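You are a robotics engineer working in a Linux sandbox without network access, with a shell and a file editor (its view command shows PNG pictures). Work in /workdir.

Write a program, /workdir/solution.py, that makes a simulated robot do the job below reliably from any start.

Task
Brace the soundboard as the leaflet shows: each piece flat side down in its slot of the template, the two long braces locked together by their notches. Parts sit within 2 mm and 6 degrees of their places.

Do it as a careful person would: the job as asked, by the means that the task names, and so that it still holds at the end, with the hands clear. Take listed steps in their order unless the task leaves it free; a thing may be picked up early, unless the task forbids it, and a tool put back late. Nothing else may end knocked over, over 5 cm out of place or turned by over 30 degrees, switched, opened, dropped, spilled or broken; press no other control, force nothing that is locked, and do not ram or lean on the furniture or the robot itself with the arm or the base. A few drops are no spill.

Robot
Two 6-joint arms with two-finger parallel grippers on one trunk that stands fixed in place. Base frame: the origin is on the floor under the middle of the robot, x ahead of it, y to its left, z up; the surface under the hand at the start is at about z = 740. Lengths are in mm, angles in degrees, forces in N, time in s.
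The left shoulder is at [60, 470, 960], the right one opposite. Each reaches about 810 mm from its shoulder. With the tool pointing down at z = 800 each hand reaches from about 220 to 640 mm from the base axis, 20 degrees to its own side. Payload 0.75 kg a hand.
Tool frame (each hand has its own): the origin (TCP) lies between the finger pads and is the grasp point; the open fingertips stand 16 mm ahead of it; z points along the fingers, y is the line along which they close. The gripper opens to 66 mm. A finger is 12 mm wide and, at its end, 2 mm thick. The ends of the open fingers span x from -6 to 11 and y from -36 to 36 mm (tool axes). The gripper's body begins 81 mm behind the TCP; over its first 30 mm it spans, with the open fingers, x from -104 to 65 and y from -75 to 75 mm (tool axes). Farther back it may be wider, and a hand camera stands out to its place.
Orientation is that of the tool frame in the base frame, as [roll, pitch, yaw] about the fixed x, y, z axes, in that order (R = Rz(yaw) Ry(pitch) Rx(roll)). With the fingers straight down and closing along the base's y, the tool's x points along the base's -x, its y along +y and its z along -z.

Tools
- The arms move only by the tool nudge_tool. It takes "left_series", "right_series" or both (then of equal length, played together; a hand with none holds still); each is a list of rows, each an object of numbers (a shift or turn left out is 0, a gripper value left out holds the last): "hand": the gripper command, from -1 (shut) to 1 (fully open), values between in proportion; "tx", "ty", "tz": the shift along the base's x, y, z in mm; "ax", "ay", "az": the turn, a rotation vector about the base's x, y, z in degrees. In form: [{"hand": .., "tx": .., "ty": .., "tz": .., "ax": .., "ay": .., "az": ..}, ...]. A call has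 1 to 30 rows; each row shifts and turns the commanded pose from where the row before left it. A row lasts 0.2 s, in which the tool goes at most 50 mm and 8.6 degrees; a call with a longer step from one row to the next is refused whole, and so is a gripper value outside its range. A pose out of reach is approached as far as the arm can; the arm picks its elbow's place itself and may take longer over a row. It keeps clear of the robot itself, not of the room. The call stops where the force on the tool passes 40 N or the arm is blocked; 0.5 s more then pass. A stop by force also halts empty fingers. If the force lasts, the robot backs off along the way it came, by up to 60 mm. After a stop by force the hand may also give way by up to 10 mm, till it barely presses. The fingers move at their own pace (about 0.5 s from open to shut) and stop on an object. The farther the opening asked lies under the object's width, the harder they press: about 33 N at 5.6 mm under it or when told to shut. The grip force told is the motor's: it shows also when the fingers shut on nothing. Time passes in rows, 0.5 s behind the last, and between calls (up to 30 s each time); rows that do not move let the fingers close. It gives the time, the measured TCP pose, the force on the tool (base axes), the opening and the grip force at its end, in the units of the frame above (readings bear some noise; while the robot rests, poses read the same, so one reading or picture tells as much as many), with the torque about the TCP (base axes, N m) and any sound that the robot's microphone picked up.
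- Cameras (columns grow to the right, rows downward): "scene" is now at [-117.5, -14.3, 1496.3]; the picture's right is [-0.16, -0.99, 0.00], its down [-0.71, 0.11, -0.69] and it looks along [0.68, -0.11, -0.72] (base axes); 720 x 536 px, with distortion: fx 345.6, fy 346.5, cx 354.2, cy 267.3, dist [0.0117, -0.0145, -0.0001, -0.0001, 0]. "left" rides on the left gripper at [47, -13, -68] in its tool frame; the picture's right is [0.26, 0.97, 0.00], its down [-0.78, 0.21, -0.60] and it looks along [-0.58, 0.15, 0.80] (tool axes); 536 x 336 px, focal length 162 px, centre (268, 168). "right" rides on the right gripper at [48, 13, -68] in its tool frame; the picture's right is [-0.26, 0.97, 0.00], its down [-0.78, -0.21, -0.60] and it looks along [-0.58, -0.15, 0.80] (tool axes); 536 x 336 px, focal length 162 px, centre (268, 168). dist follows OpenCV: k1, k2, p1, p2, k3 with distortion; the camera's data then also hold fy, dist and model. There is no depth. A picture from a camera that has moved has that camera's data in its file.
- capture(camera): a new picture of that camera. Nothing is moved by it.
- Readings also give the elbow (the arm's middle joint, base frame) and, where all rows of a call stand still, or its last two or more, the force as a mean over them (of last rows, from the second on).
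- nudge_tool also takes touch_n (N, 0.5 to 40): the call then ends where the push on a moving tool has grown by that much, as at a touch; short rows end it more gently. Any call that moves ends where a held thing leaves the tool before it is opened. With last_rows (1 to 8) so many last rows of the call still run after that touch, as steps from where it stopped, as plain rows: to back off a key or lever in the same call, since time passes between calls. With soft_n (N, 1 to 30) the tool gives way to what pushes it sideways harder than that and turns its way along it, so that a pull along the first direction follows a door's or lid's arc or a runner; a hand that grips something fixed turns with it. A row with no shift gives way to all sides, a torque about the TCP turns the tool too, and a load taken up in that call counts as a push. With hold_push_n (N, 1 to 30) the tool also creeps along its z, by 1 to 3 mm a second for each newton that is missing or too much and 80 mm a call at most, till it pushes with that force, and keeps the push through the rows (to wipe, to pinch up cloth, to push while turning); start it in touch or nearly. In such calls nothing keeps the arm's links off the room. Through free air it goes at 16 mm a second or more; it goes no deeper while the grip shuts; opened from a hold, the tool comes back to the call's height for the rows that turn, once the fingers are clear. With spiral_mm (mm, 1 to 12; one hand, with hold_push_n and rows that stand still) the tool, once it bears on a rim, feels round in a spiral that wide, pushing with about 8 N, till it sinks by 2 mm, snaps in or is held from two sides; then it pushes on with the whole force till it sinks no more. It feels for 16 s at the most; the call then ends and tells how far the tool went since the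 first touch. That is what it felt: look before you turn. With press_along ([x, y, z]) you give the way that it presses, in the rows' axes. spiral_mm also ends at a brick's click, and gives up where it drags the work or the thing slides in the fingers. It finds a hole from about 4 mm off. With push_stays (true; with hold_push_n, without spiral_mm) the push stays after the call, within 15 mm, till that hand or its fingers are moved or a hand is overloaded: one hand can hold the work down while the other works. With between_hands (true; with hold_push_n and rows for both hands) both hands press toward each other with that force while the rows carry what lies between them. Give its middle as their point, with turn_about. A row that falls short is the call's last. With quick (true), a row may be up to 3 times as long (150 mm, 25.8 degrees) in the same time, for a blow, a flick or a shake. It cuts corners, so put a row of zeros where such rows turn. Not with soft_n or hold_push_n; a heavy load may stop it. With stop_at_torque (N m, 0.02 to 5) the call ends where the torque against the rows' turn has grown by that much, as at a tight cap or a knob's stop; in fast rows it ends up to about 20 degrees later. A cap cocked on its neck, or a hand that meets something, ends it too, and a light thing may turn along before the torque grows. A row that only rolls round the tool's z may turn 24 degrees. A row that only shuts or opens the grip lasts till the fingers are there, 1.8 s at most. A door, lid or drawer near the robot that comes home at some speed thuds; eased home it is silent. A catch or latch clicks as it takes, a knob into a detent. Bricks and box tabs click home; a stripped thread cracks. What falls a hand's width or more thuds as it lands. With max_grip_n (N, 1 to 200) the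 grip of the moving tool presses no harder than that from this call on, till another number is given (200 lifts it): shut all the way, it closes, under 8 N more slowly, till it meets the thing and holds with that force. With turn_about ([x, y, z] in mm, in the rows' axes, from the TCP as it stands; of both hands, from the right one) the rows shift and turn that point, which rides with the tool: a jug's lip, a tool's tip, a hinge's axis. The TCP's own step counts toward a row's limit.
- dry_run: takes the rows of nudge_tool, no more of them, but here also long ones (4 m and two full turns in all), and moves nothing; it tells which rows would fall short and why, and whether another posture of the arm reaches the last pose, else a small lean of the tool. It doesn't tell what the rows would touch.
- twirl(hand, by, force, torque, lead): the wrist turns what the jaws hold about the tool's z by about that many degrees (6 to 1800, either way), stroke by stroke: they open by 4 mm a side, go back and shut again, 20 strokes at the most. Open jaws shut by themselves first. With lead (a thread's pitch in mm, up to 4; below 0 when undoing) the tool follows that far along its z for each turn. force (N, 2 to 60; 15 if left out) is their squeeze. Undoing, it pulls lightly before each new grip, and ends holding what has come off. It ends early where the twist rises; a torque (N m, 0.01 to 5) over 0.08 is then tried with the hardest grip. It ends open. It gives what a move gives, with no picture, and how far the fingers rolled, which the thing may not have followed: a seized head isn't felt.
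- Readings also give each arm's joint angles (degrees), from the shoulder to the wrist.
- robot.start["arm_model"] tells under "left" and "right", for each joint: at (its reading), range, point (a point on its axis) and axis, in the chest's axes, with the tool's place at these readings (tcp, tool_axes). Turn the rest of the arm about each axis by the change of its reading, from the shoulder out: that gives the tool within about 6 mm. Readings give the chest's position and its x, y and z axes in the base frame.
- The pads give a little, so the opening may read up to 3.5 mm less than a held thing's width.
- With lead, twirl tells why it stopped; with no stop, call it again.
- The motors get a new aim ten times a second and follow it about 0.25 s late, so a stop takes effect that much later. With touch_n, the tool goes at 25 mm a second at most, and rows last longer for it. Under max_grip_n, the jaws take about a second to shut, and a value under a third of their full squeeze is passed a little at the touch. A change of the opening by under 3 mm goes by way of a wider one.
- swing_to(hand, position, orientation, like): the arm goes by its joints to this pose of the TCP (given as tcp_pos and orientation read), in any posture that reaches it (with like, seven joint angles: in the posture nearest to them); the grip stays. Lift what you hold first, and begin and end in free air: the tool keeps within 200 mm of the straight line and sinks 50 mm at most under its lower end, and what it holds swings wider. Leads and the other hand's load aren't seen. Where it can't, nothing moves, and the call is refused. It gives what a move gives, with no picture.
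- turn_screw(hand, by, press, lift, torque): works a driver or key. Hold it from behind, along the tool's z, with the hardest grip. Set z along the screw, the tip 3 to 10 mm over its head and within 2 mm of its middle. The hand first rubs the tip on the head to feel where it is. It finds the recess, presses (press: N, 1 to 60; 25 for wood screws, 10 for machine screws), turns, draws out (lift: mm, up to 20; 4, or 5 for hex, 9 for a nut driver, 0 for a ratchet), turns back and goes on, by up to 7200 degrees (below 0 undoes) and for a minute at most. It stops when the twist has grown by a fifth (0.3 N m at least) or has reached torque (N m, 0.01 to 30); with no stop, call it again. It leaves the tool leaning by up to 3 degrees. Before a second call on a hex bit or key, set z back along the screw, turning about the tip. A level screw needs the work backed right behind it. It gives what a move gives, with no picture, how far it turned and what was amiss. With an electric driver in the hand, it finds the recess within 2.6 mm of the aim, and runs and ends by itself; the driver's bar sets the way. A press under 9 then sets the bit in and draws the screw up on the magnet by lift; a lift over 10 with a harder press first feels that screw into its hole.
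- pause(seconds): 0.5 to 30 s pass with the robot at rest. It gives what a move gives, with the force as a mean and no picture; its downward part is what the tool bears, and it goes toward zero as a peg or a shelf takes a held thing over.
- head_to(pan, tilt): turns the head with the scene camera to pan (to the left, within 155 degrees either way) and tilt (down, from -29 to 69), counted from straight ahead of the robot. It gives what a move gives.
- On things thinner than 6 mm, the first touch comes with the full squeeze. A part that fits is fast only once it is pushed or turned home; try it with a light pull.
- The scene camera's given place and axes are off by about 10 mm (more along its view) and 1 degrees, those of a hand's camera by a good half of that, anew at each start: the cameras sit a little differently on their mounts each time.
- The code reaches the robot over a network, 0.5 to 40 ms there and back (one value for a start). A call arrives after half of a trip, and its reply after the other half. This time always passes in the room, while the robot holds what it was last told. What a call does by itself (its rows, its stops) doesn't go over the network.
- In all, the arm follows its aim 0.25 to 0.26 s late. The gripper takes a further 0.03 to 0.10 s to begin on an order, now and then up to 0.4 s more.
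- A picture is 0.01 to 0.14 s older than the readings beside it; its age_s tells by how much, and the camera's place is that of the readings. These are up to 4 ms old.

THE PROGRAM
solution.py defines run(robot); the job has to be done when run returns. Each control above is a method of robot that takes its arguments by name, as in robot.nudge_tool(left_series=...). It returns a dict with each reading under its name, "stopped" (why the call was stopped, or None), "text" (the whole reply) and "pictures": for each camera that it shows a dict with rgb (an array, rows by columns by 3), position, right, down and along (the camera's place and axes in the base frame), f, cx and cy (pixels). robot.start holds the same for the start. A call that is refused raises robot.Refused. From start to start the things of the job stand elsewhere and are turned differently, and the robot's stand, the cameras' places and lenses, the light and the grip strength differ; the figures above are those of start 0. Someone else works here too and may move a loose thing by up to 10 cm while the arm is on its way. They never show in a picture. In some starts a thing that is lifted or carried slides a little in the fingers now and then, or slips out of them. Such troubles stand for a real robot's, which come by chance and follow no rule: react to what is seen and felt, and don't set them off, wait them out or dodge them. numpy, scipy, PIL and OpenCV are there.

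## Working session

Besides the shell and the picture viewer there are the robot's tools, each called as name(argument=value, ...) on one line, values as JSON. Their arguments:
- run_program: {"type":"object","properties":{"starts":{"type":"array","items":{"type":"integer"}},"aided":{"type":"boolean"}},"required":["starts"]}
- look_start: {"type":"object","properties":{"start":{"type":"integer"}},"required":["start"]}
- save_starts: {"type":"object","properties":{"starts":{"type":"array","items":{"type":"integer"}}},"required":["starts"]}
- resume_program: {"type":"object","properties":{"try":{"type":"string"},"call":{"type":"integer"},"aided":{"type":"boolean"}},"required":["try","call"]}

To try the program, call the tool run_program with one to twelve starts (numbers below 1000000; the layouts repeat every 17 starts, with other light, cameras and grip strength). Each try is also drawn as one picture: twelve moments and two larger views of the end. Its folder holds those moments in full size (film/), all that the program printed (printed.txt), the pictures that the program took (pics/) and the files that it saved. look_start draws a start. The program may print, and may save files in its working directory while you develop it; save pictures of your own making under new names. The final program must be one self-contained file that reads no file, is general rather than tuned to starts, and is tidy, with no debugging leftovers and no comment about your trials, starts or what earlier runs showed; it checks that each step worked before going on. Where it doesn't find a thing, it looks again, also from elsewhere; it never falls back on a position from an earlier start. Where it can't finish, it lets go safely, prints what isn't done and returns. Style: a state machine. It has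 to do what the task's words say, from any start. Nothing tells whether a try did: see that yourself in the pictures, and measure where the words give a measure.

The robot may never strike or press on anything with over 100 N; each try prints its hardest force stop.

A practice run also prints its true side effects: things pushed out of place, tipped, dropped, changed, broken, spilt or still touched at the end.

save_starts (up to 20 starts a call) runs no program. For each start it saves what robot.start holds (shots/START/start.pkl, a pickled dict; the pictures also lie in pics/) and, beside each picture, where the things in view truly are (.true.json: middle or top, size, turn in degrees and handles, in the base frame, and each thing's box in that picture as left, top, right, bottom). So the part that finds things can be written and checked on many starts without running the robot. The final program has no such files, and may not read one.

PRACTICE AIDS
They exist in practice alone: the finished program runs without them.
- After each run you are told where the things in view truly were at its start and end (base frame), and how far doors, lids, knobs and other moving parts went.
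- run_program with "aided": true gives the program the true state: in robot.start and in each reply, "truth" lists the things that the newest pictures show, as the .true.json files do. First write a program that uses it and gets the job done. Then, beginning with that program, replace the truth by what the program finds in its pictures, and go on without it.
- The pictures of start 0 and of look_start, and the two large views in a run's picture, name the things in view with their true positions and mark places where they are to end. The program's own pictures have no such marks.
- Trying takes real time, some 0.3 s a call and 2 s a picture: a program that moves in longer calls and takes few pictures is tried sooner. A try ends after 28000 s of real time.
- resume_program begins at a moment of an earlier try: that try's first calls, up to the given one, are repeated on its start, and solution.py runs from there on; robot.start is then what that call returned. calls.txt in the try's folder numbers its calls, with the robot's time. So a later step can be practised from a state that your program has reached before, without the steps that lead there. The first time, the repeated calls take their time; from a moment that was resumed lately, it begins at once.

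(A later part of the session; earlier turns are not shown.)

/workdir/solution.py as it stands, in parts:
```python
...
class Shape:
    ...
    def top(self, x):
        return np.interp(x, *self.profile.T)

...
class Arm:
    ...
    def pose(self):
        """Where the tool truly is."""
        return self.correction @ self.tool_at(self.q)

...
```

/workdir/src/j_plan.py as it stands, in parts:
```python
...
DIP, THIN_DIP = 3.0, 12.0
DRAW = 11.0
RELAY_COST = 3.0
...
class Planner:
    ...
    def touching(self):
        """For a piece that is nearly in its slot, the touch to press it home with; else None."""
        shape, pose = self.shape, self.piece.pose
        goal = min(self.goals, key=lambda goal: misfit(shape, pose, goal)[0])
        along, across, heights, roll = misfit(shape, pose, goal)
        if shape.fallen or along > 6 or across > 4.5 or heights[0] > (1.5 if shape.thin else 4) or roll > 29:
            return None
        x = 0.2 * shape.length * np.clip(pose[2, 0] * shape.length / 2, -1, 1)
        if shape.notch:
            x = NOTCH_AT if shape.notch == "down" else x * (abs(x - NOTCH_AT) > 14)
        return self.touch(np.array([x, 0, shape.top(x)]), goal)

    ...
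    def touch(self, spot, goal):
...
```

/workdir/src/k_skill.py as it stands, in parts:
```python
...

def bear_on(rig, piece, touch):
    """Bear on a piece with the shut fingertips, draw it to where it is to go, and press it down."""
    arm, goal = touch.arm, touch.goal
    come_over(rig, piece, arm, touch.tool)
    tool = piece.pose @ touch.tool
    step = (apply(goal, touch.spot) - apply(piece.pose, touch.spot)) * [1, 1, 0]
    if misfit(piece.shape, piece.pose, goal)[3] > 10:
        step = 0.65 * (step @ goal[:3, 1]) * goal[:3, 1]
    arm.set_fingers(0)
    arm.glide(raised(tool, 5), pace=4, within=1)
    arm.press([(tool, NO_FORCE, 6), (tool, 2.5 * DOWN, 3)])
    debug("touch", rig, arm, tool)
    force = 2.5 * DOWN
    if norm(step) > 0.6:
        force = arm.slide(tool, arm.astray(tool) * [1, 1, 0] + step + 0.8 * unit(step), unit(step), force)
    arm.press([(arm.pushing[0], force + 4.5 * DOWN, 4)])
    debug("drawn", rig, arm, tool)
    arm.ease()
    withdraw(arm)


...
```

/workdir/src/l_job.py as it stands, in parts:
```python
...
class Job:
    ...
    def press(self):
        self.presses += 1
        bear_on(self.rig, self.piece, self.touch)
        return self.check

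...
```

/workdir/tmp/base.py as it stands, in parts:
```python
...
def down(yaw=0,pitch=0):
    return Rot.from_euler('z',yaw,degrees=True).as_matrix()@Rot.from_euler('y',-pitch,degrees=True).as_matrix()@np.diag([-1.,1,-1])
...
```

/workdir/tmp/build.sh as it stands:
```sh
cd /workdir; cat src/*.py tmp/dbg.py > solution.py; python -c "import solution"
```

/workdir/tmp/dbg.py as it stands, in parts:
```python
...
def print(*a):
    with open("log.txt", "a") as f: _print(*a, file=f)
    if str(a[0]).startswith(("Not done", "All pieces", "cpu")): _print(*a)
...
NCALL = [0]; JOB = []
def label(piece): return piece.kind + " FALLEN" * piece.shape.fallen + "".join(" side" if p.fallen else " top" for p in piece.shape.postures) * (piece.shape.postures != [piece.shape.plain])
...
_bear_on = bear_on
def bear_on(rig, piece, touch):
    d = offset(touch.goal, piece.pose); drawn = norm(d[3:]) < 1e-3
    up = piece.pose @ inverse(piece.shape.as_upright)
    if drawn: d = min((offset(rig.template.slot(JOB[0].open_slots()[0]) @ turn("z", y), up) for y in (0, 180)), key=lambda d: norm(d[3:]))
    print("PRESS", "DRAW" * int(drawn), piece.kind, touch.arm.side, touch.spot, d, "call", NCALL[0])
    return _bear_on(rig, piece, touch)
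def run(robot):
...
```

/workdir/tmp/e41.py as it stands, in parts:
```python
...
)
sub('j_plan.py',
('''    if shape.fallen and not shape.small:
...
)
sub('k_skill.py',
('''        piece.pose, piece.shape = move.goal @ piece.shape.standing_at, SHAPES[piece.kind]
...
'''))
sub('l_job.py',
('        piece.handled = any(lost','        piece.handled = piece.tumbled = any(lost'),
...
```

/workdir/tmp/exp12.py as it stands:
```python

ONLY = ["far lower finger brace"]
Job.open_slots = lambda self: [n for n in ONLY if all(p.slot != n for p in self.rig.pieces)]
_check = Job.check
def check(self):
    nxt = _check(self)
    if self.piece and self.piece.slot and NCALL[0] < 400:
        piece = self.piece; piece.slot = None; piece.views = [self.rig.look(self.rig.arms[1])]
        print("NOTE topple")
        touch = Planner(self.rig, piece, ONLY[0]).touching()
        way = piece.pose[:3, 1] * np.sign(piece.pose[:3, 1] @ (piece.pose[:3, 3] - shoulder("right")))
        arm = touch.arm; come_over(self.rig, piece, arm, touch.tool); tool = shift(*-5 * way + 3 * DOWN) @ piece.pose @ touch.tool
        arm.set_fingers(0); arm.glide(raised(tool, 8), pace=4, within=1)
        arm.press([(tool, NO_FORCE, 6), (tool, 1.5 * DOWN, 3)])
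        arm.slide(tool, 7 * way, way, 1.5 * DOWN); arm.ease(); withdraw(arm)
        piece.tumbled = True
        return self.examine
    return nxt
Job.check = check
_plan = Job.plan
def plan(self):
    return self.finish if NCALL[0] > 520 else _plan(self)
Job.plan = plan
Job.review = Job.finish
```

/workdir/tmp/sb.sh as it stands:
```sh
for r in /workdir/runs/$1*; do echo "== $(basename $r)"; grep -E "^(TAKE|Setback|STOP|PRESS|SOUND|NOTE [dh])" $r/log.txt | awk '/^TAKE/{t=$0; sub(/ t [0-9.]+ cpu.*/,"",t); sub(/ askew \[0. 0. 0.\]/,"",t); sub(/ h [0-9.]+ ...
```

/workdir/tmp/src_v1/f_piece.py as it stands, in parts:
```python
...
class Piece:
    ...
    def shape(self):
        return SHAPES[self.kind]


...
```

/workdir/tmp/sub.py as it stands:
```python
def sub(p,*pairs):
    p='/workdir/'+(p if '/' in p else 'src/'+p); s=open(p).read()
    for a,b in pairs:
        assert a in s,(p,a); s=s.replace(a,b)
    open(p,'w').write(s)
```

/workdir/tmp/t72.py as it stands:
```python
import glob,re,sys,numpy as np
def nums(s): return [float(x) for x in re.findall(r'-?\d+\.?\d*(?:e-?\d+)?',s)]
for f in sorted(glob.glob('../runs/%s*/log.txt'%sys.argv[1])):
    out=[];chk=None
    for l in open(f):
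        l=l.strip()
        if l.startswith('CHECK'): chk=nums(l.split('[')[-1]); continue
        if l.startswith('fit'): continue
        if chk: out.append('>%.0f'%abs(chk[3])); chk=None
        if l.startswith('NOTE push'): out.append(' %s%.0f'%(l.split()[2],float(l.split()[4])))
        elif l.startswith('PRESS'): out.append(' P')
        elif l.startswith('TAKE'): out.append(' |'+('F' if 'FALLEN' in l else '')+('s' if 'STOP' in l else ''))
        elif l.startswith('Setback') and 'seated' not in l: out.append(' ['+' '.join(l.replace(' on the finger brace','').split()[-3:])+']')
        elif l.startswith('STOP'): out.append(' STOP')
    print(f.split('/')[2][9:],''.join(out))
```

run_program(starts=[14,15,31,32,49,184,185,218])

```text
start 14: the program ran to its end; ended at 1017 s after 525 calls; force stops 0; side effects: none; picture: runs/030_start14/film.png
truly, at the start (base frame, mm): notched long brace middle [549.0, 242.0, 748.0], turned 4.0 degrees; lapped long brace middle [549.0, 280.0, 748.0], turned -1.0 degrees; thick cross bar middle [469.0, -321.0, 748.0], turned 1.0 degrees; long tone bar middle [538.0, 335.0, 746.0], turned 2.0 degrees; short tone bar middle [548.0, 454.0, 746.0], turned 38.0 degrees; finger brace middle [699.0, -312.0, 745.0], turned 45.0 degrees; finger brace middle [617.0, -340.0, 745.0], turned -8.0 degrees; finger brace middle [677.0, -377.0, 745.0], turned -163.0 degrees; finger brace middle [584.0, -381.0, 745.0], turned 31.0 degrees; bridge plate middle [518.0, -369.0, 753.0], turned 93.0 degrees; flat neck brace middle [471.0, -438.0, 757.0], turned 1.0 degrees; ribbed rest middle [471.0, -407.0, 747.0], turned -89.0 degrees
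truly, at the end (base frame, mm): notched long brace middle [549.0, 242.0, 748.0], turned 4.0 degrees; lapped long brace middle [549.0, 280.0, 748.0], turned -1.0 degrees; thick cross bar middle [469.0, -321.0, 748.0], turned 1.0 degrees; long tone bar middle [538.0, 335.0, 746.0], turned 2.0 degrees; short tone bar middle [548.0, 454.0, 746.0], turned 38.0 degrees; finger brace middle [699.0, -312.0, 745.0], turned 45.0 degrees; finger brace middle [609.0, -53.0, 760.0], turned -45.0 degrees; finger brace middle [677.0, -377.0, 745.0], turned -163.0 degrees; finger brace middle [584.0, -381.0, 745.0], turned 31.0 degrees; bridge plate middle [518.0, -369.0, 753.0], turned 93.0 degrees; flat neck brace middle [471.0, -438.0, 757.0], turned 1.0 degrees; ribbed rest middle [471.0, -407.0, 747.0], turned -89.0 degrees
Not done: far lower finger brace
cpu 104 wall 1314

start 15: the program ran to its end; ended at 1133 s after 527 calls; force stops 0; side effects: none; picture: runs/030_start15/film.png
truly, at the start (base frame, mm): notched long brace middle [603.0, 242.0, 748.0], turned -2.0 degrees; lapped long brace middle [506.0, 292.0, 748.0], turned 1.0 degrees; thick cross bar middle [465.0, -311.0, 748.0], turned 0.0 degrees; long tone bar middle [597.0, 320.0, 746.0], turned -2.0 degrees; short tone bar middle [545.0, 468.0, 746.0], turned 165.0 degrees; finger brace middle [685.0, -379.0, 745.0], turned -107.0 degrees; finger brace middle [622.0, -425.0, 745.0], turned -73.0 degrees; finger brace middle [607.0, -502.0, 745.0], turned 13.0 degrees; bridge plate middle [563.0, -363.0, 742.0], turned 104.0 degrees; flat neck brace middle [482.0, -427.0, 757.0], turned 8.0 degrees; ribbed rest middle [478.0, -397.0, 747.0], turned -82.0 degrees
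truly, at the end (base frame, mm): notched long brace middle [603.0, 242.0, 748.0], turned -2.0 degrees; lapped long brace middle [506.0, 292.0, 748.0], turned 1.0 degrees; thick cross bar middle [465.0, -311.0, 748.0], turned 0.0 degrees; long tone bar middle [597.0, 320.0, 746.0], turned -2.0 degrees; short tone bar middle [545.0, 468.0, 746.0], turned 165.0 degrees; finger brace middle [685.0, -379.0, 745.0], turned -107.0 degrees; finger brace middle [679.0, -331.0, 745.0], turned -2.0 degrees; finger brace middle [609.0, -53.0, 760.0], turned -45.0 degrees; finger brace middle [607.0, -502.0, 745.0], turned 13.0 degrees; bridge plate middle [563.0, -363.0, 742.0], turned 104.0 degrees; flat neck brace middle [482.0, -427.0, 757.0], turned 8.0 degrees; ribbed rest middle [478.0, -397.0, 747.0], turned -82.0 degrees
Not done: far lower finger brace
cpu 101 wall 1272

start 31: the program ran to its end; ended at 1141 s after 540 calls; force stops 0; side effects: none; picture: runs/030_start31/film.png
truly, at the start (base frame, mm): notched long brace middle [549.0, 242.0, 748.0], turned 4.0 degrees; lapped long brace middle [549.0, 280.0, 748.0], turned -1.0 degrees; thick cross bar middle [469.0, -321.0, 748.0], turned 1.0 degrees; long tone bar middle [538.0, 335.0, 746.0], turned 2.0 degrees; short tone bar middle [548.0, 454.0, 746.0], turned 38.0 degrees; finger brace middle [699.0, -312.0, 745.0], turned 45.0 degrees; finger brace middle [617.0, -340.0, 745.0], turned -8.0 degrees; finger brace middle [677.0, -377.0, 745.0], turned -163.0 degrees; finger brace middle [584.0, -381.0, 745.0], turned 31.0 degrees; bridge plate middle [518.0, -369.0, 753.0], turned 93.0 degrees; flat neck brace middle [471.0, -438.0, 757.0], turned 1.0 degrees; ribbed rest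 middle [471.0, -407.0, 747.0], turned -89.0 degrees
truly, at the end (base frame, mm): notched long brace middle [549.0, 242.0, 748.0], turned 4.0 degrees; lapped long brace middle [549.0, 280.0, 748.0], turned -1.0 degrees; thick cross bar middle [469.0, -321.0, 748.0], turned 1.0 degrees; long tone bar middle [538.0, 335.0, 746.0], turned 2.0 degrees; short tone bar middle [548.0, 454.0, 746.0], turned 38.0 degrees; finger brace middle [699.0, -312.0, 745.0], turned 45.0 degrees; finger brace middle [610.0, -53.0, 760.0], turned -45.0 degrees; finger brace middle [677.0, -377.0, 745.0], turned -163.0 degrees; finger brace middle [584.0, -381.0, 745.0], turned 31.0 degrees; bridge plate middle [518.0, -369.0, 753.0], turned 93.0 degrees; flat neck brace middle [471.0, -438.0, 757.0], turned 1.0 degrees; ribbed rest middle [471.0, -407.0, 747.0], turned -89.0 degrees; silver pickup middle [428.0, 768.0, 751.0], turned -90.0 degrees
Not done: far lower finger brace
cpu 115 wall 1352

start 32: the program ran to its end; ended at 1130 s after 528 calls; force stops 0; side effects: none; picture: runs/030_start32/film.png
truly, at the start (base frame, mm): notched long brace middle [603.0, 242.0, 748.0], turned -2.0 degrees; lapped long brace middle [506.0, 292.0, 748.0], turned 1.0 degrees; thick cross bar middle [465.0, -311.0, 748.0], turned 0.0 degrees; long tone bar middle [597.0, 320.0, 746.0], turned -2.0 degrees; short tone bar middle [545.0, 468.0, 746.0], turned 165.0 degrees; finger brace middle [685.0, -379.0, 745.0], turned -107.0 degrees; finger brace middle [679.0, -331.0, 745.0], turned -2.0 degrees; finger brace middle [622.0, -425.0, 745.0], turned -73.0 degrees; finger brace middle [607.0, -502.0, 745.0], turned 13.0 degrees; bridge plate middle [563.0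, -363.0, 742.0], turned 104.0 degrees; flat neck brace middle [482.0, -427.0, 757.0], turned 8.0 degrees; ribbed rest middle [478.0, -397.0, 747.0], turned -82.0 degrees
truly, at the end (base frame, mm): notched long brace middle [603.0, 242.0, 748.0], turned -2.0 degrees; lapped long brace middle [506.0, 292.0, 748.0], turned 1.0 degrees; thick cross bar middle [465.0, -311.0, 748.0], turned 0.0 degrees; long tone bar middle [597.0, 320.0, 746.0], turned -2.0 degrees; short tone bar middle [545.0, 468.0, 746.0], turned 165.0 degrees; finger brace middle [685.0, -379.0, 745.0], turned -107.0 degrees; finger brace middle [609.0, -53.0, 760.0], turned -45.0 degrees; finger brace middle [622.0, -425.0, 745.0], turned -73.0 degrees; finger brace middle [607.0, -502.0, 745.0], turned 13.0 degrees; bridge plate middle [563.0, -363.0, 742.0], turned 104.0 degrees; flat neck brace middle [482.0, -427.0, 757.0], turned 8.0 degrees; ribbed rest middle [478.0, -397.0, 747.0], turned -82.0 degrees
Not done: far lower finger brace
cpu 112 wall 1299

start 49: the program ran to its end; ended at 1042 s after 528 calls; force stops 0; side effects: none; picture: runs/030_start49/film.png
truly, at the start (base frame, mm): notched long brace middle [603.0, 242.0, 748.0], turned -2.0 degrees; lapped long brace middle [506.0, 292.0, 748.0], turned 1.0 degrees; thick cross bar middle [465.0, -311.0, 748.0], turned 0.0 degrees; long tone bar middle [597.0, 320.0, 746.0], turned -2.0 degrees; short tone bar middle [545.0, 468.0, 746.0], turned 165.0 degrees; finger brace middle [685.0, -379.0, 745.0], turned -107.0 degrees; finger brace middle [679.0, -331.0, 745.0], turned -2.0 degrees; finger brace middle [622.0, -425.0, 745.0], turned -73.0 degrees; finger brace middle [607.0, -502.0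, 745.0], turned 13.0 degrees; bridge plate middle [563.0, -363.0, 742.0], turned 104.0 degrees; flat neck brace middle [482.0, -427.0, 757.0], turned 8.0 degrees; ribbed rest middle [478.0, -397.0, 747.0], turned -82.0 degrees
truly, at the end (base frame, mm): notched long brace middle [603.0, 242.0, 748.0], turned -2.0 degrees; lapped long brace middle [506.0, 292.0, 748.0], turned 1.0 degrees; thick cross bar middle [465.0, -311.0, 748.0], turned 0.0 degrees; long tone bar middle [597.0, 320.0, 746.0], turned -2.0 degrees; short tone bar middle [545.0, 468.0, 746.0], turned 165.0 degrees; finger brace middle [685.0, -379.0, 745.0], turned -107.0 degrees; finger brace middle [679.0, -331.0, 745.0], turned -2.0 degrees; finger brace middle [609.0, -53.0, 760.0], turned -45.0 degrees; finger brace middle [607.0, -502.0, 745.0], turned 13.0 degrees; bridge plate middle [563.0, -363.0, 742.0], turned 104.0 degrees; flat neck brace middle [482.0, -427.0, 757.0], turned 8.0 degrees; ribbed rest middle [478.0, -397.0, 747.0], turned -82.0 degrees
Not done: far lower finger brace
cpu 90 wall 1311

start 184: the program ran to its end; ended at 1122 s after 544 calls; force stops 0; side effects: none; picture: runs/030_start184/film.png
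truly, at the start (base frame, mm): notched long brace middle [549.0, 242.0, 748.0], turned 4.0 degrees; lapped long brace middle [549.0, 280.0, 748.0], turned -1.0 degrees; thick cross bar middle [469.0, -321.0, 748.0], turned 1.0 degrees; long tone bar middle [538.0, 335.0, 746.0], turned 2.0 degrees; short tone bar middle [548.0, 454.0, 746.0], turned 38.0 degrees; finger brace middle [699.0, -312.0, 745.0], turned 45.0 degrees; finger brace middle [617.0, -340.0, 745.0], turned -8.0 degrees; finger brace middle [677.0, -377.0, 745.0], turned -163.0 degrees; finger brace middle [584.0, -381.0, 745.0], turned 31.0 degrees; bridge plate middle [518.0, -369.0, 753.0], turned 93.0 degrees; flat neck brace middle [471.0, -438.0, 757.0], turned 1.0 degrees; ribbed rest middle [471.0, -407.0, 747.0], turned -89.0 degrees
truly, at the end (base frame, mm): notched long brace middle [549.0, 242.0, 748.0], turned 4.0 degrees; lapped long brace middle [549.0, 280.0, 748.0], turned -1.0 degrees; thick cross bar middle [469.0, -321.0, 748.0], turned 1.0 degrees; long tone bar middle [538.0, 335.0, 746.0], turned 2.0 degrees; short tone bar middle [548.0, 454.0, 746.0], turned 38.0 degrees; finger brace middle [699.0, -312.0, 745.0], turned 45.0 degrees; finger brace middle [609.0, -53.0, 760.0], turned -45.0 degrees; finger brace middle [677.0, -377.0, 745.0], turned -163.0 degrees; finger brace middle [584.0, -381.0, 745.0], turned 31.0 degrees; bridge plate middle [518.0, -369.0, 753.0], turned 93.0 degrees; flat neck brace middle [471.0, -438.0, 757.0], turned 1.0 degrees; ribbed rest middle [471.0, -407.0, 747.0], turned -89.0 degrees
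Not done: far lower finger brace
cpu 85 wall 1322

start 185: the program ran to its end; ended at 1123 s after 543 calls; force stops 0; side effects: none; picture: runs/030_start185/film.png
truly, at the start (base frame, mm): notched long brace middle [603.0, 242.0, 748.0], turned -2.0 degrees; lapped long brace middle [506.0, 292.0, 748.0], turned 1.0 degrees; thick cross bar middle [465.0, -311.0, 748.0], turned 0.0 degrees; long tone bar middle [597.0, 320.0, 746.0], turned -2.0 degrees; short tone bar middle [545.0, 468.0, 746.0], turned 165.0 degrees; finger brace middle [685.0, -379.0, 745.0], turned -107.0 degrees; finger brace middle [679.0, -331.0, 745.0], turned -2.0 degrees; finger brace middle [622.0, -425.0, 745.0], turned -73.0 degrees; finger brace middle [607.0, -502.0, 745.0], turned 13.0 degrees; bridge plate middle [563.0, -363.0, 742.0], turned 104.0 degrees; flat neck brace middle [482.0, -427.0, 757.0], turned 8.0 degrees; ribbed rest middle [478.0, -397.0, 747.0], turned -82.0 degrees
truly, at the end (base frame, mm): notched long brace middle [603.0, 242.0, 748.0], turned -2.0 degrees; lapped long brace middle [506.0, 292.0, 748.0], turned 1.0 degrees; thick cross bar middle [465.0, -311.0, 748.0], turned 0.0 degrees; long tone bar middle [597.0, 320.0, 746.0], turned -2.0 degrees; short tone bar middle [545.0, 468.0, 746.0], turned 165.0 degrees; finger brace middle [685.0, -379.0, 745.0], turned -107.0 degrees; finger brace middle [610.0, -53.0, 760.0], turned -45.0 degrees; finger brace middle [622.0, -425.0, 745.0], turned -73.0 degrees; finger brace middle [607.0, -502.0, 745.0], turned 13.0 degrees; bridge plate middle [563.0, -363.0, 742.0], turned 104.0 degrees; flat neck brace middle [482.0, -427.0, 757.0], turned 8.0 degrees; ribbed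 rest middle [478.0, -397.0, 747.0], turned -82.0 degrees
Not done: far lower finger brace
cpu 107 wall 1283

start 218: the program ran to its end; ended at 1105 s after 533 calls; force stops 0; side effects: none; picture: runs/030_start218/film.png
truly, at the start (base frame, mm): notched long brace middle [549.0, 243.0, 748.0], turned 4.0 degrees; lapped long brace middle [549.0, 280.0, 748.0], turned -1.0 degrees; thick cross bar middle [469.0, -321.0, 748.0], turned 1.0 degrees; long tone bar middle [538.0, 336.0, 746.0], turned 2.0 degrees; short tone bar middle [548.0, 454.0, 746.0], turned 38.0 degrees; finger brace middle [699.0, -312.0, 745.0], turned 45.0 degrees; finger brace middle [617.0, -340.0, 745.0], turned -8.0 degrees; finger brace middle [677.0, -377.0, 745.0], turned -163.0 degrees; finger brace middle [584.0, -380.0, 745.0], turned 31.0 degrees; bridge plate middle [518.0, -369.0, 753.0], turned 93.0 degrees; flat neck brace middle [471.0, -438.0, 757.0], turned 1.0 degrees; ribbed rest middle [471.0, -407.0, 747.0], turned -89.0 degrees
truly, at the end (base frame, mm): notched long brace middle [549.0, 243.0, 748.0], turned 4.0 degrees; lapped long brace middle [549.0, 280.0, 748.0], turned -1.0 degrees; thick cross bar middle [469.0, -321.0, 748.0], turned 1.0 degrees; long tone bar middle [538.0, 336.0, 746.0], turned 2.0 degrees; short tone bar middle [548.0, 454.0, 746.0], turned 38.0 degrees; finger brace middle [699.0, -312.0, 745.0], turned 45.0 degrees; finger brace middle [609.0, -53.0, 760.0], turned -45.0 degrees; finger brace middle [677.0, -377.0, 745.0], turned -163.0 degrees; finger brace middle [584.0, -380.0, 745.0], turned 31.0 degrees; bridge plate middle [518.0, -369.0, 753.0], turned 93.0 degrees; flat neck brace middle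 [471.0, -438.0, 757.0], turned 1.0 degrees; ribbed rest middle [471.0, -407.0, 747.0], turned -89.0 degrees
Not done: far lower finger brace
cpu 96 wall 1337
```

```bash
cd /workdir/tmp; sed -i "s/elif l.startswith('PRESS'): out.append(' P')/elif l.startswith('PRESS DRAW'): v=nums(l.split('[')[2].split(']')[0]); out.append(' DRAW(y%.0f,r%.0f)'%(v[1],v[3]))\n        elif l.startswith('NOTE topple'): out.append('\\\\n    topple')\n        elif l.startswith('PRESS'): out.append(' P')/" t72.py; python t72.py 030
```

```text
14  |>20 P>0
    topple DRAW(y-4,r-64) DRAW(y-4,r-63) DRAW(y-4,r-62) DRAW(y-3,r-62) DRAW(y-3,r-60) DRAW(y-4,r-63) DRAW(y-4,r-63) DRAW(y-4,r-62) DRAW(y-4,r-62) DRAW(y-4,r-63) DRAW(y-4,r-62) DRAW(y-3,r-62) DRAW(y-4,r-63) DRAW(y-4,r-62) DRAW(y-4,r-63) DRAW(y-4,r-62)
15  | STOP [the measured one] |Fs |s |>21 P>11 [it should be] DRAW(y-2,r-56) DRAW(y-4,r-63) DRAW(y-4,r-64) DRAW(y-4,r-64) DRAW(y-4,r-64) DRAW(y-4,r-64) DRAW(y-3,r-62) DRAW(y-3,r-59) DRAW(y-3,r-58) DRAW(y-4,r-63) DRAW(y-3,r-63) DRAW(y-3,r-61)
184  |>22 P>0
    topple DRAW(y1,r-89) |Fs |Fs |s |>34 |>45 |>23 P>0
    topple DRAW(y-3,r-60) DRAW(y-4,r-63) DRAW(y-3,r-61) DRAW(y-4,r-64) DRAW(y-4,r-64) DRAW(y-4,r-65)
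185  |>24 P>1
    topple DRAW(y-3,r-58) DRAW(y-4,r-64) DRAW(y-4,r-63) DRAW(y-4,r-63) DRAW(y-4,r-64) DRAW(y-3,r-62) DRAW(y-4,r-64) DRAW(y-4,r-64) DRAW(y-4,r-63) DRAW(y-4,r-65) DRAW(y-4,r-63) DRAW(y-4,r-64) DRAW(y-4,r-64) DRAW(y-4,r-64) DRAW(y-4,r-65) DRAW(y-4,r-64)
218  |>32 |>25 P>32 [it should be] |Fs |>22 P>1
    topple DRAW(y-2,r-56) DRAW(y-4,r-63) DRAW(y-3,r-61) DRAW(y-3,r-63) DRAW(y-3,r-63) DRAW(y-4,r-64) DRAW(y-4,r-64) DRAW(y-3,r-62) DRAW(y-3,r-63) DRAW(y-4,r-64)
31  |>22 P>0
    topple DRAW(y-3,r-61) DRAW(y-4,r-63) DRAW(y-4,r-64) DRAW(y-4,r-62) DRAW(y-3,r-62) DRAW(y-4,r-64) DRAW(y-4,r-62) DRAW(y-4,r-62) DRAW(y-4,r-62) DRAW(y-4,r-63) DRAW(y-4,r-64) DRAW(y-3,r-62) DRAW(y-4,r-63) DRAW(y-4,r-62) DRAW(y-4,r-64) DRAW(y-4,r-62)
32  |>24 P>1
    topple DRAW(y-4,r-64) DRAW(y-4,r-63) DRAW(y-4,r-62) DRAW(y-4,r-64) DRAW(y-4,r-61) DRAW(y-4,r-64) DRAW(y-4,r-62) DRAW(y-4,r-63) DRAW(y-4,r-63) DRAW(y-4,r-63) DRAW(y-4,r-64) DRAW(y-4,r-63) DRAW(y-4,r-62) DRAW(y-4,r-62) DRAW(y-4,r-62) DRAW(y-4,r-63)
49  | [didn't go in] [didn't go in] [didn't go in] [from this grip] |>1
    topple DRAW(y0,r-89) DRAW(y-4,r-63) DRAW(y-3,r-62) DRAW(y-3,r-62) DRAW(y-4,r-62) DRAW(y-4,r-62) DRAW(y-4,r-63) DRAW(y-4,r-62) DRAW(y-3,r-60) DRAW(y-3,r-61) DRAW(y-4,r-63) DRAW(y-3,r-62) DRAW(y-4,r-62)
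```

```bash
cd /workdir; cat > tmp/pr.py <<'E'
import sys,re,glob,numpy as np
c,s=np.cos(34*np.pi/180),np.sin(34*np.pi/180)
for f in sorted(glob.glob('/workdir/runs/%s*/log.txt'%sys.argv[1])):
    n=0;o=None
    for l in open(f):
        l=l.strip()
        if l.startswith('PRESS'):
            n+=1; o=[f.split('/')[3][9:]+(' D' if 'DRAW' in l else ' P')+' r%.0f'%float(re.findall(r'\[([^]]*)\]',l)[1].split()[3])] if n<=int(sys.argv[2]) else None
        elif o and l.startswith(('touch','slid','drawn')):
            v=[float(x) for x in re.findall(r'\[([^]]*)\]',l)[0].split()]
            o.append(l.split('[')[0].strip()+' out %.1f up %.1f'%(-v[0]*c+v[2]*s,-v[0]*s-v[2]*c))
            if l.startswith('drawn'): print(' | '.join(o)); o=None
E
python tmp/pr.py 030 4
```

```text
14 P r-20 | touch out 0.4 up 0.2 | slid 1.5 out 3.2 up 0.4 | drawn out 3.2 up 0.2
14 D r-64 | touch out 0.8 up -0.5 | slid 11.0 out -6.1 up 4.5 | drawn out -5.9 up 4.6
14 D r-63 | touch out 0.5 up -0.8 | slid 11.0 out -6.4 up 5.0 | drawn out -5.4 up 4.9
14 D r-62 | touch out 0.6 up -0.6 | slid 11.0 out -9.2 up 5.3 | drawn out -5.9 up 4.8
15 P r21 | touch out -1.7 up -1.4 | slid 3.5 out 0.4 up -5.0 | drawn out -0.3 up -5.5
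15 D r-56 | touch out 0.8 up -1.2 | slid 11.0 out -7.0 up 4.5 | drawn out -5.6 up 3.9
15 D r-63 | touch out 1.3 up -1.1 | slid 11.0 out -6.3 up 5.0 | drawn out -4.4 up 4.2
15 D r-64 | touch out 0.9 up -1.3 | slid 11.0 out -8.7 up 5.3 | drawn out -6.0 up 4.5
184 P r-22 | touch out 0.9 up 0.7 | slid 1.5 out 4.7 up 0.3 | drawn out 4.9 up 0.2
184 D r-89 | touch out -1.3 up -3.9 | slid 11.0 out -12.3 up -4.9 | drawn out -12.4 up -5.0
184 P r-23 | touch out 0.5 up 0.3 | slid 1.5 out 3.5 up -0.0 | drawn out 3.9 up -0.3
184 D r-60 | touch out 0.1 up -0.9 | slid 11.0 out -6.4 up 4.8 | drawn out -6.1 up 4.8
185 P r24 | touch out 0.4 up -1.1 | slid 2.5 out 3.3 up -0.2 | drawn out 3.6 up -0.4
185 D r-58 | touch out 0.6 up -0.7 | slid 11.0 out -10.3 up 4.2 | drawn out -8.8 up 4.0
185 D r-64 | touch out 0.6 up -0.0 | slid 11.0 out -7.5 up 5.1 | drawn out -4.9 up 4.9
185 D r-63 | touch out 1.1 up -1.1 | slid 11.0 out -7.3 up 5.2 | drawn out -5.1 up 4.5
218 P r-25 | touch out 1.8 up 1.0 | slid 1.5 out 6.2 up 0.6 | drawn out 3.9 up -6.0
218 P r22 | touch out 1.3 up 1.0 | slid 1.5 out 4.9 up 0.2 | drawn out 5.6 up 0.2
218 D r-56 | touch out 0.2 up -1.0 | slid 11.0 out -8.5 up 5.1 | drawn out -7.1 up 5.0
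218 D r-63 | touch out 1.0 up -0.3 | slid 11.0 out -6.9 up 5.2 | drawn out -4.6 up 3.6
31 P r-22 | touch out -0.4 up 0.2 | slid 1.5 out 3.9 up 0.4 | drawn out 3.7 up 0.1
31 D r-61 | touch out 1.0 up -1.7 | slid 11.0 out -6.4 up 4.5 | drawn out -3.9 up 3.0
31 D r-63 | touch out 0.7 up -1.4 | slid 11.0 out -7.9 up 4.9 | drawn out -6.5 up 4.7
31 D r-64 | touch out 0.2 up 0.0 | slid 11.0 out -8.0 up 5.4 | drawn out -6.5 up 5.1
32 P r24 | touch out 0.6 up -0.2 | slid 1.5 out 4.3 up 0.1 | drawn out 4.7 up -0.1
32 D r-64 | touch out 1.4 up -1.5 | slid 11.0 out -7.3 up 5.2 | drawn out -5.3 up 4.2
32 D r-63 | touch out 1.1 up -0.8 | slid 11.0 out -8.0 up 5.1 | drawn out -6.1 up 4.9
32 D r-62 | touch out 0.4 up -0.7 | slid 11.0 out -8.8 up 5.2 | drawn out -7.1 up 5.0
49 D r-89 | touch out 1.4 up -1.2 | slid 11.0 out -4.9 up 1.0 | drawn out -4.4 up 0.6
49 D r-63 | touch out 0.3 up -0.2 | slid 11.0 out -8.0 up 5.8 | drawn out -7.2 up 5.7
49 D r-62 | touch out 0.9 up -1.0 | slid 11.0 out -7.0 up 5.2 | drawn out -5.6 up 4.8
49 D r-62 | touch out 1.2 up -1.7 | slid 11.0 out -5.9 up 5.1 | drawn out -5.0 up 4.5
```

```bash
cd /workdir/tmp; python - <<'E'
from sub import sub
sub('j_plan.py',("DRAW = 11.0","DRAW = 23.0"),
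("return self.touch(np.array([x, 0, shape.top(x)]), goal)","return self.touch(np.array([x, 1.2 * pose[2, 1], shape.top(x)]), goal)"))
sub('k_skill.py',
("def bear_on(rig, piece, touch):\n    \"\"\"Bear on a piece with the shut fingertips, draw it to where it is to go, and press it down.\"\"\"",
 "def bear_on(rig, piece, touch, share=1.0):\n    \"\"\"Bear on a piece with the shut fingertips, draw it to where it is to go, and press it down.\n    One that leans is drawn only a share of the way, and falls the rest.\"\"\""),
("step = 0.65 * (step @","step = share * (step @"))
sub('l_job.py',("bear_on(self.rig, self.piece, self.touch)","bear_on(self.rig, self.piece, self.touch, 0.4 if self.presses == 1 else 0.65)"))
sub('tmp/dbg.py',("def bear_on(rig, piece, touch):","def bear_on(rig, piece, touch, *a):"),("return _bear_on(rig, piece, touch)","return _bear_on(rig, piece, touch, *a)"))
sub('tmp/exp12.py',("NCALL[0] < 400","NCALL[0] < 230"),
("    return self.finish if NCALL[0] > 520 else _plan(self)","    nxt = _plan(self); DRAWS[0] += nxt == self.draw\n    if DRAWS[0] and nxt == self.take: print('NOTE would take', label(self.piece))\n    return self.finish if NCALL[0] > 290 or DRAWS[0] > 3 else nxt"),
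("_check = Job.check","DRAWS = [0]\n_check = Job.check"))
E
cd ..; cat src/*.py tmp/dbg.py tmp/exp12.py > solution.py; python -c "import solution"
```

```text
(no output)
```

run_program(starts=[14,31,32,184,185,201])

```text
start 14: the program ran to its end; ended at 592 s after 283 calls; force stops 0; side effects: none; picture: runs/031_start14/film.png
truly, at the start (base frame, mm): notched long brace middle [549.0, 242.0, 748.0], turned 4.0 degrees; lapped long brace middle [549.0, 280.0, 748.0], turned -1.0 degrees; thick cross bar middle [469.0, -321.0, 748.0], turned 1.0 degrees; long tone bar middle [538.0, 335.0, 746.0], turned 2.0 degrees; short tone bar middle [548.0, 454.0, 746.0], turned 38.0 degrees; finger brace middle [699.0, -312.0, 745.0], turned 45.0 degrees; finger brace middle [617.0, -340.0, 745.0], turned -8.0 degrees; finger brace middle [677.0, -377.0, 745.0], turned -163.0 degrees; finger brace middle [584.0, -381.0, 745.0], turned 31.0 degrees; bridge plate middle [518.0, -369.0, 753.0], turned 93.0 degrees; flat neck brace middle [471.0, -438.0, 757.0], turned 1.0 degrees; ribbed rest middle [471.0, -407.0, 747.0], turned -89.0 degrees
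truly, at the end (base frame, mm): notched long brace middle [549.0, 242.0, 748.0], turned 4.0 degrees; lapped long brace middle [549.0, 280.0, 748.0], turned -1.0 degrees; thick cross bar middle [469.0, -321.0, 748.0], turned 1.0 degrees; long tone bar middle [538.0, 335.0, 746.0], turned 2.0 degrees; short tone bar middle [548.0, 454.0, 746.0], turned 38.0 degrees; finger brace middle [699.0, -312.0, 745.0], turned 45.0 degrees; finger brace middle [610.0, -54.0, 760.0], turned 135.0 degrees; finger brace middle [677.0, -377.0, 745.0], turned -163.0 degrees; finger brace middle [584.0, -381.0, 745.0], turned 31.0 degrees; bridge plate middle [518.0, -369.0, 753.0], turned 93.0 degrees; flat neck brace middle [471.0, -438.0, 757.0], turned 1.0 degrees; ribbed rest middle [471.0, -407.0, 747.0], turned -89.0 degrees
All pieces are in their slots.
cpu 33 wall 328

start 31: the program ran to its end; ended at 574 s after 273 calls; force stops 0; side effects: none; picture: runs/031_start31/film.png
truly, at the start (base frame, mm): notched long brace middle [549.0, 242.0, 748.0], turned 4.0 degrees; lapped long brace middle [549.0, 280.0, 748.0], turned -1.0 degrees; thick cross bar middle [469.0, -321.0, 748.0], turned 1.0 degrees; long tone bar middle [538.0, 335.0, 746.0], turned 2.0 degrees; short tone bar middle [548.0, 454.0, 746.0], turned 38.0 degrees; finger brace middle [699.0, -312.0, 745.0], turned 45.0 degrees; finger brace middle [617.0, -340.0, 745.0], turned -8.0 degrees; finger brace middle [677.0, -377.0, 745.0], turned -163.0 degrees; finger brace middle [584.0, -381.0, 745.0], turned 31.0 degrees; bridge plate middle [518.0, -369.0, 753.0], turned 93.0 degrees; flat neck brace middle [471.0, -438.0, 757.0], turned 1.0 degrees; ribbed rest middle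 [471.0, -407.0, 747.0], turned -89.0 degrees
truly, at the end (base frame, mm): notched long brace middle [549.0, 242.0, 748.0], turned 4.0 degrees; lapped long brace middle [549.0, 280.0, 748.0], turned -1.0 degrees; thick cross bar middle [469.0, -321.0, 748.0], turned 1.0 degrees; long tone bar middle [538.0, 335.0, 746.0], turned 2.0 degrees; short tone bar middle [548.0, 454.0, 746.0], turned 38.0 degrees; finger brace middle [699.0, -312.0, 745.0], turned 45.0 degrees; finger brace middle [609.0, -55.0, 760.0], turned -45.0 degrees; finger brace middle [677.0, -377.0, 745.0], turned -163.0 degrees; finger brace middle [584.0, -381.0, 745.0], turned 31.0 degrees; bridge plate middle [518.0, -369.0, 753.0], turned 93.0 degrees; flat neck brace middle [471.0, -438.0, 757.0], turned 1.0 degrees; ribbed rest middle [471.0, -407.0, 747.0], turned -89.0 degrees
All pieces are in their slots.
cpu 42 wall 324

start 32: the program ran to its end; ended at 600 s after 275 calls; force stops 0; side effects: none; picture: runs/031_start32/film.png
truly, at the start (base frame, mm): notched long brace middle [603.0, 242.0, 748.0], turned -2.0 degrees; lapped long brace middle [506.0, 292.0, 748.0], turned 1.0 degrees; thick cross bar middle [465.0, -311.0, 748.0], turned 0.0 degrees; long tone bar middle [597.0, 320.0, 746.0], turned -2.0 degrees; short tone bar middle [545.0, 468.0, 746.0], turned 165.0 degrees; finger brace middle [685.0, -379.0, 745.0], turned -107.0 degrees; finger brace middle [679.0, -331.0, 745.0], turned -2.0 degrees; finger brace middle [622.0, -425.0, 745.0], turned -73.0 degrees; finger brace middle [607.0, -502.0, 745.0], turned 13.0 degrees; bridge plate middle [563.0, -363.0, 742.0], turned 104.0 degrees; flat neck brace middle [482.0, -427.0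, 757.0], turned 8.0 degrees; ribbed rest middle [478.0, -397.0, 747.0], turned -82.0 degrees
truly, at the end (base frame, mm): notched long brace middle [603.0, 242.0, 748.0], turned -2.0 degrees; lapped long brace middle [506.0, 292.0, 748.0], turned 1.0 degrees; thick cross bar middle [465.0, -311.0, 748.0], turned 0.0 degrees; long tone bar middle [597.0, 320.0, 746.0], turned -2.0 degrees; short tone bar middle [545.0, 468.0, 746.0], turned 165.0 degrees; finger brace middle [685.0, -379.0, 745.0], turned -107.0 degrees; finger brace middle [610.0, -55.0, 760.0], turned -45.0 degrees; finger brace middle [622.0, -425.0, 745.0], turned -73.0 degrees; finger brace middle [607.0, -502.0, 745.0], turned 13.0 degrees; bridge plate middle [563.0, -363.0, 742.0], turned 104.0 degrees; flat neck brace middle [482.0, -427.0, 757.0], turned 8.0 degrees; ribbed rest middle [478.0, -397.0, 747.0], turned -82.0 degrees
All pieces are in their slots.
cpu 44 wall 344

start 184: the program ran to its end; ended at 688 s after 335 calls; force stops 1, the hardest at 40 N; side effects: none; picture: runs/031_start184/film.png
truly, at the start (base frame, mm): notched long brace middle [549.0, 242.0, 748.0], turned 4.0 degrees; lapped long brace middle [549.0, 280.0, 748.0], turned -1.0 degrees; thick cross bar middle [469.0, -321.0, 748.0], turned 1.0 degrees; long tone bar middle [538.0, 335.0, 746.0], turned 2.0 degrees; short tone bar middle [548.0, 454.0, 746.0], turned 38.0 degrees; finger brace middle [699.0, -312.0, 745.0], turned 45.0 degrees; finger brace middle [617.0, -340.0, 745.0], turned -8.0 degrees; finger brace middle [677.0, -377.0, 745.0], turned -163.0 degrees; finger brace middle [584.0, -381.0, 745.0], turned 31.0 degrees; bridge plate middle [518.0,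 -369.0, 753.0], turned 93.0 degrees; flat neck brace middle [471.0, -438.0, 757.0], turned 1.0 degrees; ribbed rest middle [471.0, -407.0, 747.0], turned -89.0 degrees
truly, at the end (base frame, mm): notched long brace middle [549.0, 242.0, 748.0], turned 4.0 degrees; lapped long brace middle [549.0, 280.0, 748.0], turned -1.0 degrees; thick cross bar middle [469.0, -321.0, 748.0], turned 1.0 degrees; long tone bar middle [538.0, 335.0, 746.0], turned 2.0 degrees; short tone bar middle [548.0, 454.0, 746.0], turned 38.0 degrees; finger brace middle [699.0, -312.0, 745.0], turned 45.0 degrees; finger brace middle [609.0, -55.0, 761.0], turned -45.0 degrees; finger brace middle [677.0, -377.0, 745.0], turned -163.0 degrees; finger brace middle [584.0, -381.0, 745.0], turned 31.0 degrees; bridge plate middle [518.0, -369.0, 753.0], turned 93.0 degrees; flat neck brace middle [471.0, -438.0, 757.0], turned 1.0 degrees; ribbed rest middle [471.0, -407.0, 747.0], turned -89.0 degrees
Not done: far lower finger brace
cpu 46 wall 408

start 185: the program ran to its end; ended at 616 s after 290 calls; force stops 0; side effects: none; picture: runs/031_start185/film.png
truly, at the start (base frame, mm): notched long brace middle [603.0, 242.0, 748.0], turned -2.0 degrees; lapped long brace middle [506.0, 292.0, 748.0], turned 1.0 degrees; thick cross bar middle [465.0, -311.0, 748.0], turned 0.0 degrees; long tone bar middle [597.0, 320.0, 746.0], turned -2.0 degrees; short tone bar middle [545.0, 468.0, 746.0], turned 165.0 degrees; finger brace middle [685.0, -379.0, 745.0], turned -107.0 degrees; finger brace middle [679.0, -331.0, 745.0], turned -2.0 degrees; finger brace middle [622.0, -425.0, 745.0], turned -73.0 degrees; finger brace middle [607.0, -502.0, 745.0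], turned 13.0 degrees; bridge plate middle [563.0, -363.0, 742.0], turned 104.0 degrees; flat neck brace middle [482.0, -427.0, 757.0], turned 8.0 degrees; ribbed rest middle [478.0, -397.0, 747.0], turned -82.0 degrees
truly, at the end (base frame, mm): notched long brace middle [603.0, 242.0, 748.0], turned -2.0 degrees; lapped long brace middle [506.0, 292.0, 748.0], turned 1.0 degrees; thick cross bar middle [465.0, -311.0, 748.0], turned 0.0 degrees; long tone bar middle [597.0, 320.0, 746.0], turned -2.0 degrees; short tone bar middle [545.0, 468.0, 746.0], turned 165.0 degrees; finger brace middle [685.0, -379.0, 745.0], turned -107.0 degrees; finger brace middle [610.0, -54.0, 760.0], turned 135.0 degrees; finger brace middle [622.0, -425.0, 745.0], turned -73.0 degrees; finger brace middle [607.0, -502.0, 745.0], turned 13.0 degrees; bridge plate middle [563.0, -363.0, 742.0], turned 104.0 degrees; flat neck brace middle [482.0, -427.0, 757.0], turned 8.0 degrees; ribbed rest middle [478.0, -397.0, 747.0], turned -82.0 degrees
All pieces are in their slots.
cpu 45 wall 355

start 201: the program ran to its end; ended at 460 s after 199 calls; force stops 0; side effects: none; picture: runs/031_start201/film.png
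truly, at the start (base frame, mm): notched long brace middle [549.0, 243.0, 748.0], turned 4.0 degrees; lapped long brace middle [549.0, 280.0, 748.0], turned -1.0 degrees; thick cross bar middle [469.0, -321.0, 748.0], turned 1.0 degrees; long tone bar middle [538.0, 336.0, 746.0], turned 2.0 degrees; short tone bar middle [548.0, 454.0, 746.0], turned 38.0 degrees; finger brace middle [699.0, -312.0, 745.0], turned 45.0 degrees; finger brace middle [617.0, -340.0, 745.0], turned -8.0 degrees; finger brace middle [677.0, -377.0, 745.0], turned -163.0 degrees; finger brace middle [584.0, -380.0, 745.0], turned 31.0 degrees; bridge plate middle [518.0, -369.0, 753.0], turned 93.0 degrees; flat neck brace middle [471.0, -438.0, 757.0], turned 1.0 degrees; ribbed rest middle [471.0, -407.0, 747.0], turned -89.0 degrees
truly, at the end (base frame, mm): notched long brace middle [549.0, 243.0, 748.0], turned 4.0 degrees; lapped long brace middle [549.0, 280.0, 748.0], turned -1.0 degrees; thick cross bar middle [469.0, -321.0, 748.0], turned 1.0 degrees; long tone bar middle [538.0, 336.0, 746.0], turned 2.0 degrees; short tone bar middle [548.0, 454.0, 746.0], turned 38.0 degrees; finger brace middle [699.0, -312.0, 745.0], turned 45.0 degrees; finger brace middle [633.0, -11.0, 761.0], turned -56.0 degrees; finger brace middle [677.0, -377.0, 745.0], turned -163.0 degrees; finger brace middle [584.0, -380.0, 745.0], turned 31.0 degrees; bridge plate middle [518.0, -369.0, 753.0], turned 93.0 degrees; flat neck brace middle [471.0, -438.0, 757.0], turned 1.0 degrees; ribbed rest middle [471.0, -407.0, 747.0], turned -89.0 degrees
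Not done: far lower finger brace
cpu 61 wall 291
```

```bash
cd /workdir/tmp; python t72.py 031; python pr.py 031 6
```

```text
14  |>22 P>24 P [can't reach there] |Fs |s |>32 |>22 P>0
184  |>22 P>1
    topple DRAW(y-3,r-60) STOP [the measured one] |s [the finger brace] |>30 | [didn't go in]>31 |>25
185  |>21 P>1
    topple DRAW(y-2,r-57) |Fs |>2 [it should be] |>29 P>1
201  |>22 P>1
    topple DRAW(y-2,r-54) |Fs [the finger brace] [it should be] [to its slot] [to its slot]
31  |>39 |>22 P>1
    topple DRAW(y-3,r-59) |s [the finger brace] |>21 P>1
32  |>15 [it should be] |s |>22 P>1
    topple DRAW(y-1,r-50) |>21 P>1
14 P r-22 | touch out -0.1 up -0.5 | slid 1.5 out 2.3 up 0.7 | drawn out 3.8 up 0.9
14 P r22 | touch out 1.0 up 0.7 | slid 1.5 out 4.3 up 0.2 | drawn out 3.9 up -0.0
184 P r-22 | touch out 0.1 up -0.2 | slid 1.5 out 2.5 up -0.1 | drawn out 2.4 up -0.1
185 P r21 | touch out -1.0 up -1.0 | slid 1.5 out 1.1 up -0.2 | drawn out 1.9 up -0.4
185 D r-57 | touch out 0.7 up -0.6 | slid 6.0 out -20.4 up -1.3 | drawn out -19.2 up -1.4
185 P r-29 | touch out -0.6 up -1.6 | slid 1.5 out 3.5 up -0.3 | drawn out 3.8 up -0.5
201 P r-22 | touch out 0.3 up 0.4 | slid 1.5 out 2.5 up 0.2 | drawn out 3.2 up 0.1
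201 D r-54 | touch out 0.2 up -1.4 | slid 11.0 out -19.0 up -4.1 | drawn out -19.2 up -4.3
31 P r-22 | touch out 0.8 up 0.4 | slid 1.5 out 3.0 up 0.3 | drawn out 3.6 up 0.0
31 D r-59 | touch out 0.1 up -1.2 | slid 7.5 out -20.8 up -2.2 | drawn out -20.5 up -2.3
31 P r-21 | touch out 1.7 up -0.0 | slid 1.5 out 4.8 up 0.2 | drawn out 5.3 up -0.1
32 P r22 | touch out 0.5 up -0.4 | slid 2.5 out 2.4 up -0.3 | drawn out 2.4 up -0.5
32 D r-50 | touch out -0.1 up -1.3 | slid 11.0 out -22.7 up -2.7 | drawn out -21.4 up -2.7
32 P r-21 | touch out 1.8 up 0.6 | slid 1.5 out 4.7 up -0.1 | drawn out 5.3 up -0.2
```

```bash
cd /workdir; f(){ grep -vE "^  fit" runs/031_start$1/log.txt | grep -B$3 -A$4 -E "$2" | sed -E 's/ +/ /g; s/ t [0-9.]+ cpu.*//; s/ finger brace//g; s/ h [0-9.]+ open/ o/' | cut -c1-170; echo; }; f 14 "can't reach" 4 1; f 184 "^STOP" 2 6; f 201 "missed|don't get" 3 2; f 31 "missed|don't get" 3 1; f 32 "should be" 5 1; f 185 "should be" 7 1
```

```text
 CHECK side 0.5 [0.02 0.05 1.77 1.81] blur 1.28 share 0.46 3 [-0.46 0.35 0.91 14.54 0.07 0.2 ]
 CHECK side 0.7 [-1.51 -0.18 1.34 2.67] blur 1.04 share 0.74 4 [-0.64 0.01 0.58 24.03 1.52 -1.25]
Setback: the isn't seated
PRESS right [-5.87 0.49 11. ] [-0.64 0.01 0.58 24.03 1.52 -1.25] call 102
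Setback: the right arm can't reach there
TAKE FALLEN top [625.7 -58.7 759.6] yaw -46 tilt 60 right along 0 heading 90 pitch -28 o 57 askew [0. 0. 0.] -> STOP [480. 55. 758.] lean 68 call 113

PRESS DRAW right [ 0.34 -0.52 12.12] [ 0.64 -2.62 1.99 -59.6 -0.1 -0.09] call 116
 touch [ 0.45 0.06 1.57 -0.05 -0.39 0.15] F [-5.6 -3.9 3.3] open 0.0 call 124
STOP 132 nudge_tool stopped in row 4 (right hand): the force on the tool passed its limit at 40 N (the reading [([37.3, 66.2, 0.0, 37.3, -2.5, 51.8, 1.2], [0.1, -0.3, -0.
Setback: the right arm stopped in row 4 (right hand): the force on the tool passed its limit at 40 N (the readings are from after the stop); the commanded pose is now the
NOTE would take top side
TAKE top side [612.1 -52.4 759. ] yaw 134 tilt 65 right along 0 heading 90 pitch 28 o 57 askew [0. 0. 0.] -> STOP [362. -67. 740.] lean 0 call 148
 grasp [ 4.87 0.2 -2.51 -0.06 0.52 -0.05] F [-10.5 -6.2 8.7] open 56.1 call 157
 shut [ 6.4 4.51 -3.46 -0.29 0.53 -0.15] F [-8. -5.7 11.9] open 31.7 call 158
Setback: the fingers missed the

TAKE FALLEN [596.8 -86.6 757.6] yaw -42 tilt 1 right along -4 heading 0 pitch 35 o 36 askew [-17. 0. -25.] -> STOP [369. 14. 740.] lean 0 call 146
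 grasp [ 0.73 -0.42 -0.12 0.1 0.14 0.11] F [1.7 1.9 0.4] open 35.9 call 152
 shut [ 0.16 -0.73 -1.88 0.18 0.07 0.36] F [1.6 2. 0.7] open 0.2 call 153
Setback: the fingers missed the
Setback: the isn't where it should be
Setback: no hand can bring the to its slot

TAKE top side [614.8 -58.6 757.3] yaw 136 tilt 55 right along 0 heading 90 pitch 20 o 57 askew [0. 0. 0.] -> STOP [ 363. -114. 740.] lean 0 call 188
 grasp [ 3.39 1.41 -2.39 -0.08 0.38 0.04] F [-8.4 -6.1 6.6] open 56.9 call 198
 shut [ 4.87 0.22 -3.49 0.22 0.39 -0.13] F [-7.1 -4.4 11.2] open 33.9 call 199
Setback: the fingers missed the
NOTE would take top side

 seen [ 1.11 0.98 0.46 28.6 0.45 -0.74] F [-4.7 -6.1 6.1] open 5.8 call 65
 opened [ 1.46 -0.09 -1.54 28.39 0.35 -0.98] F [3.4 5.4 5.6] open 11.6 call 67
 CHECK side 2.3 [0.46 0.71 2.37 2.63] blur 0.71 share 0.58 2 [ 0.04 2.09 1.54 15.85 0.32 -0.16]
 CHECK side 2.6 [-0.9 -0.7 1.05 1.25] blur 0.50 share 0.49 3 [ 0.34 2.43 0.18 16.16 -0.28 -0.16]
 CHECK side 2.4 [-0.95 -0.62 0.87 1.19] blur 0.46 share 0.48 4 [ 0.46 2.23 0.12 15.06 -0.45 -0.18]
Setback: the isn't where it should be
TAKE top side [598.6 -44.6 757.2] yaw 135 tilt 58 right along 0 heading 90 pitch 20 o 57 askew [0. 0. 0.] -> STOP [347. -99. 740.] lean 0 call 88

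 slid 6.0 [-0.19 1.24 1.24 28.65 3.71 1.42] F [-8.1 2.7 4.7] open 6.3 call 203
 flat [ 1.14 0.44 0.3 29.28 -0.05 -0.28] F [8.2 7.1 6.2] open 6.4 call 204
 seen [ 1.37 1.28 0.45 29.52 -0.41 -0.34] F [8.2 7.1 6.2] open 6.4 call 206
 opened [ 1.56 1. 0.43 29.5 -0.62 -0.38] F [0.4 1.3 5.8] open 11.0 call 208
 CHECK side 1.2 [-0.56 -0.54 1.13 1.15] blur 0.78 share 0.51 2 [ 1.06 -1.08 0.29 0.15 -2.2 -0.27]
 CHECK side 3.3 [-1.4 -1.33 3.42 3.49] blur 0.50 share 0.75 3 [ 0.74 2.24 1.04 43.53 -0. -0.24]
 CHECK side 0.7 [0.11 0.32 1.08 1.29] blur 0.58 share 0.34 4 [ 0.66 -0.38 0.7 1.73 -1.27 -0.81]
Setback: the isn't where it should be
NOTE would take top side
```

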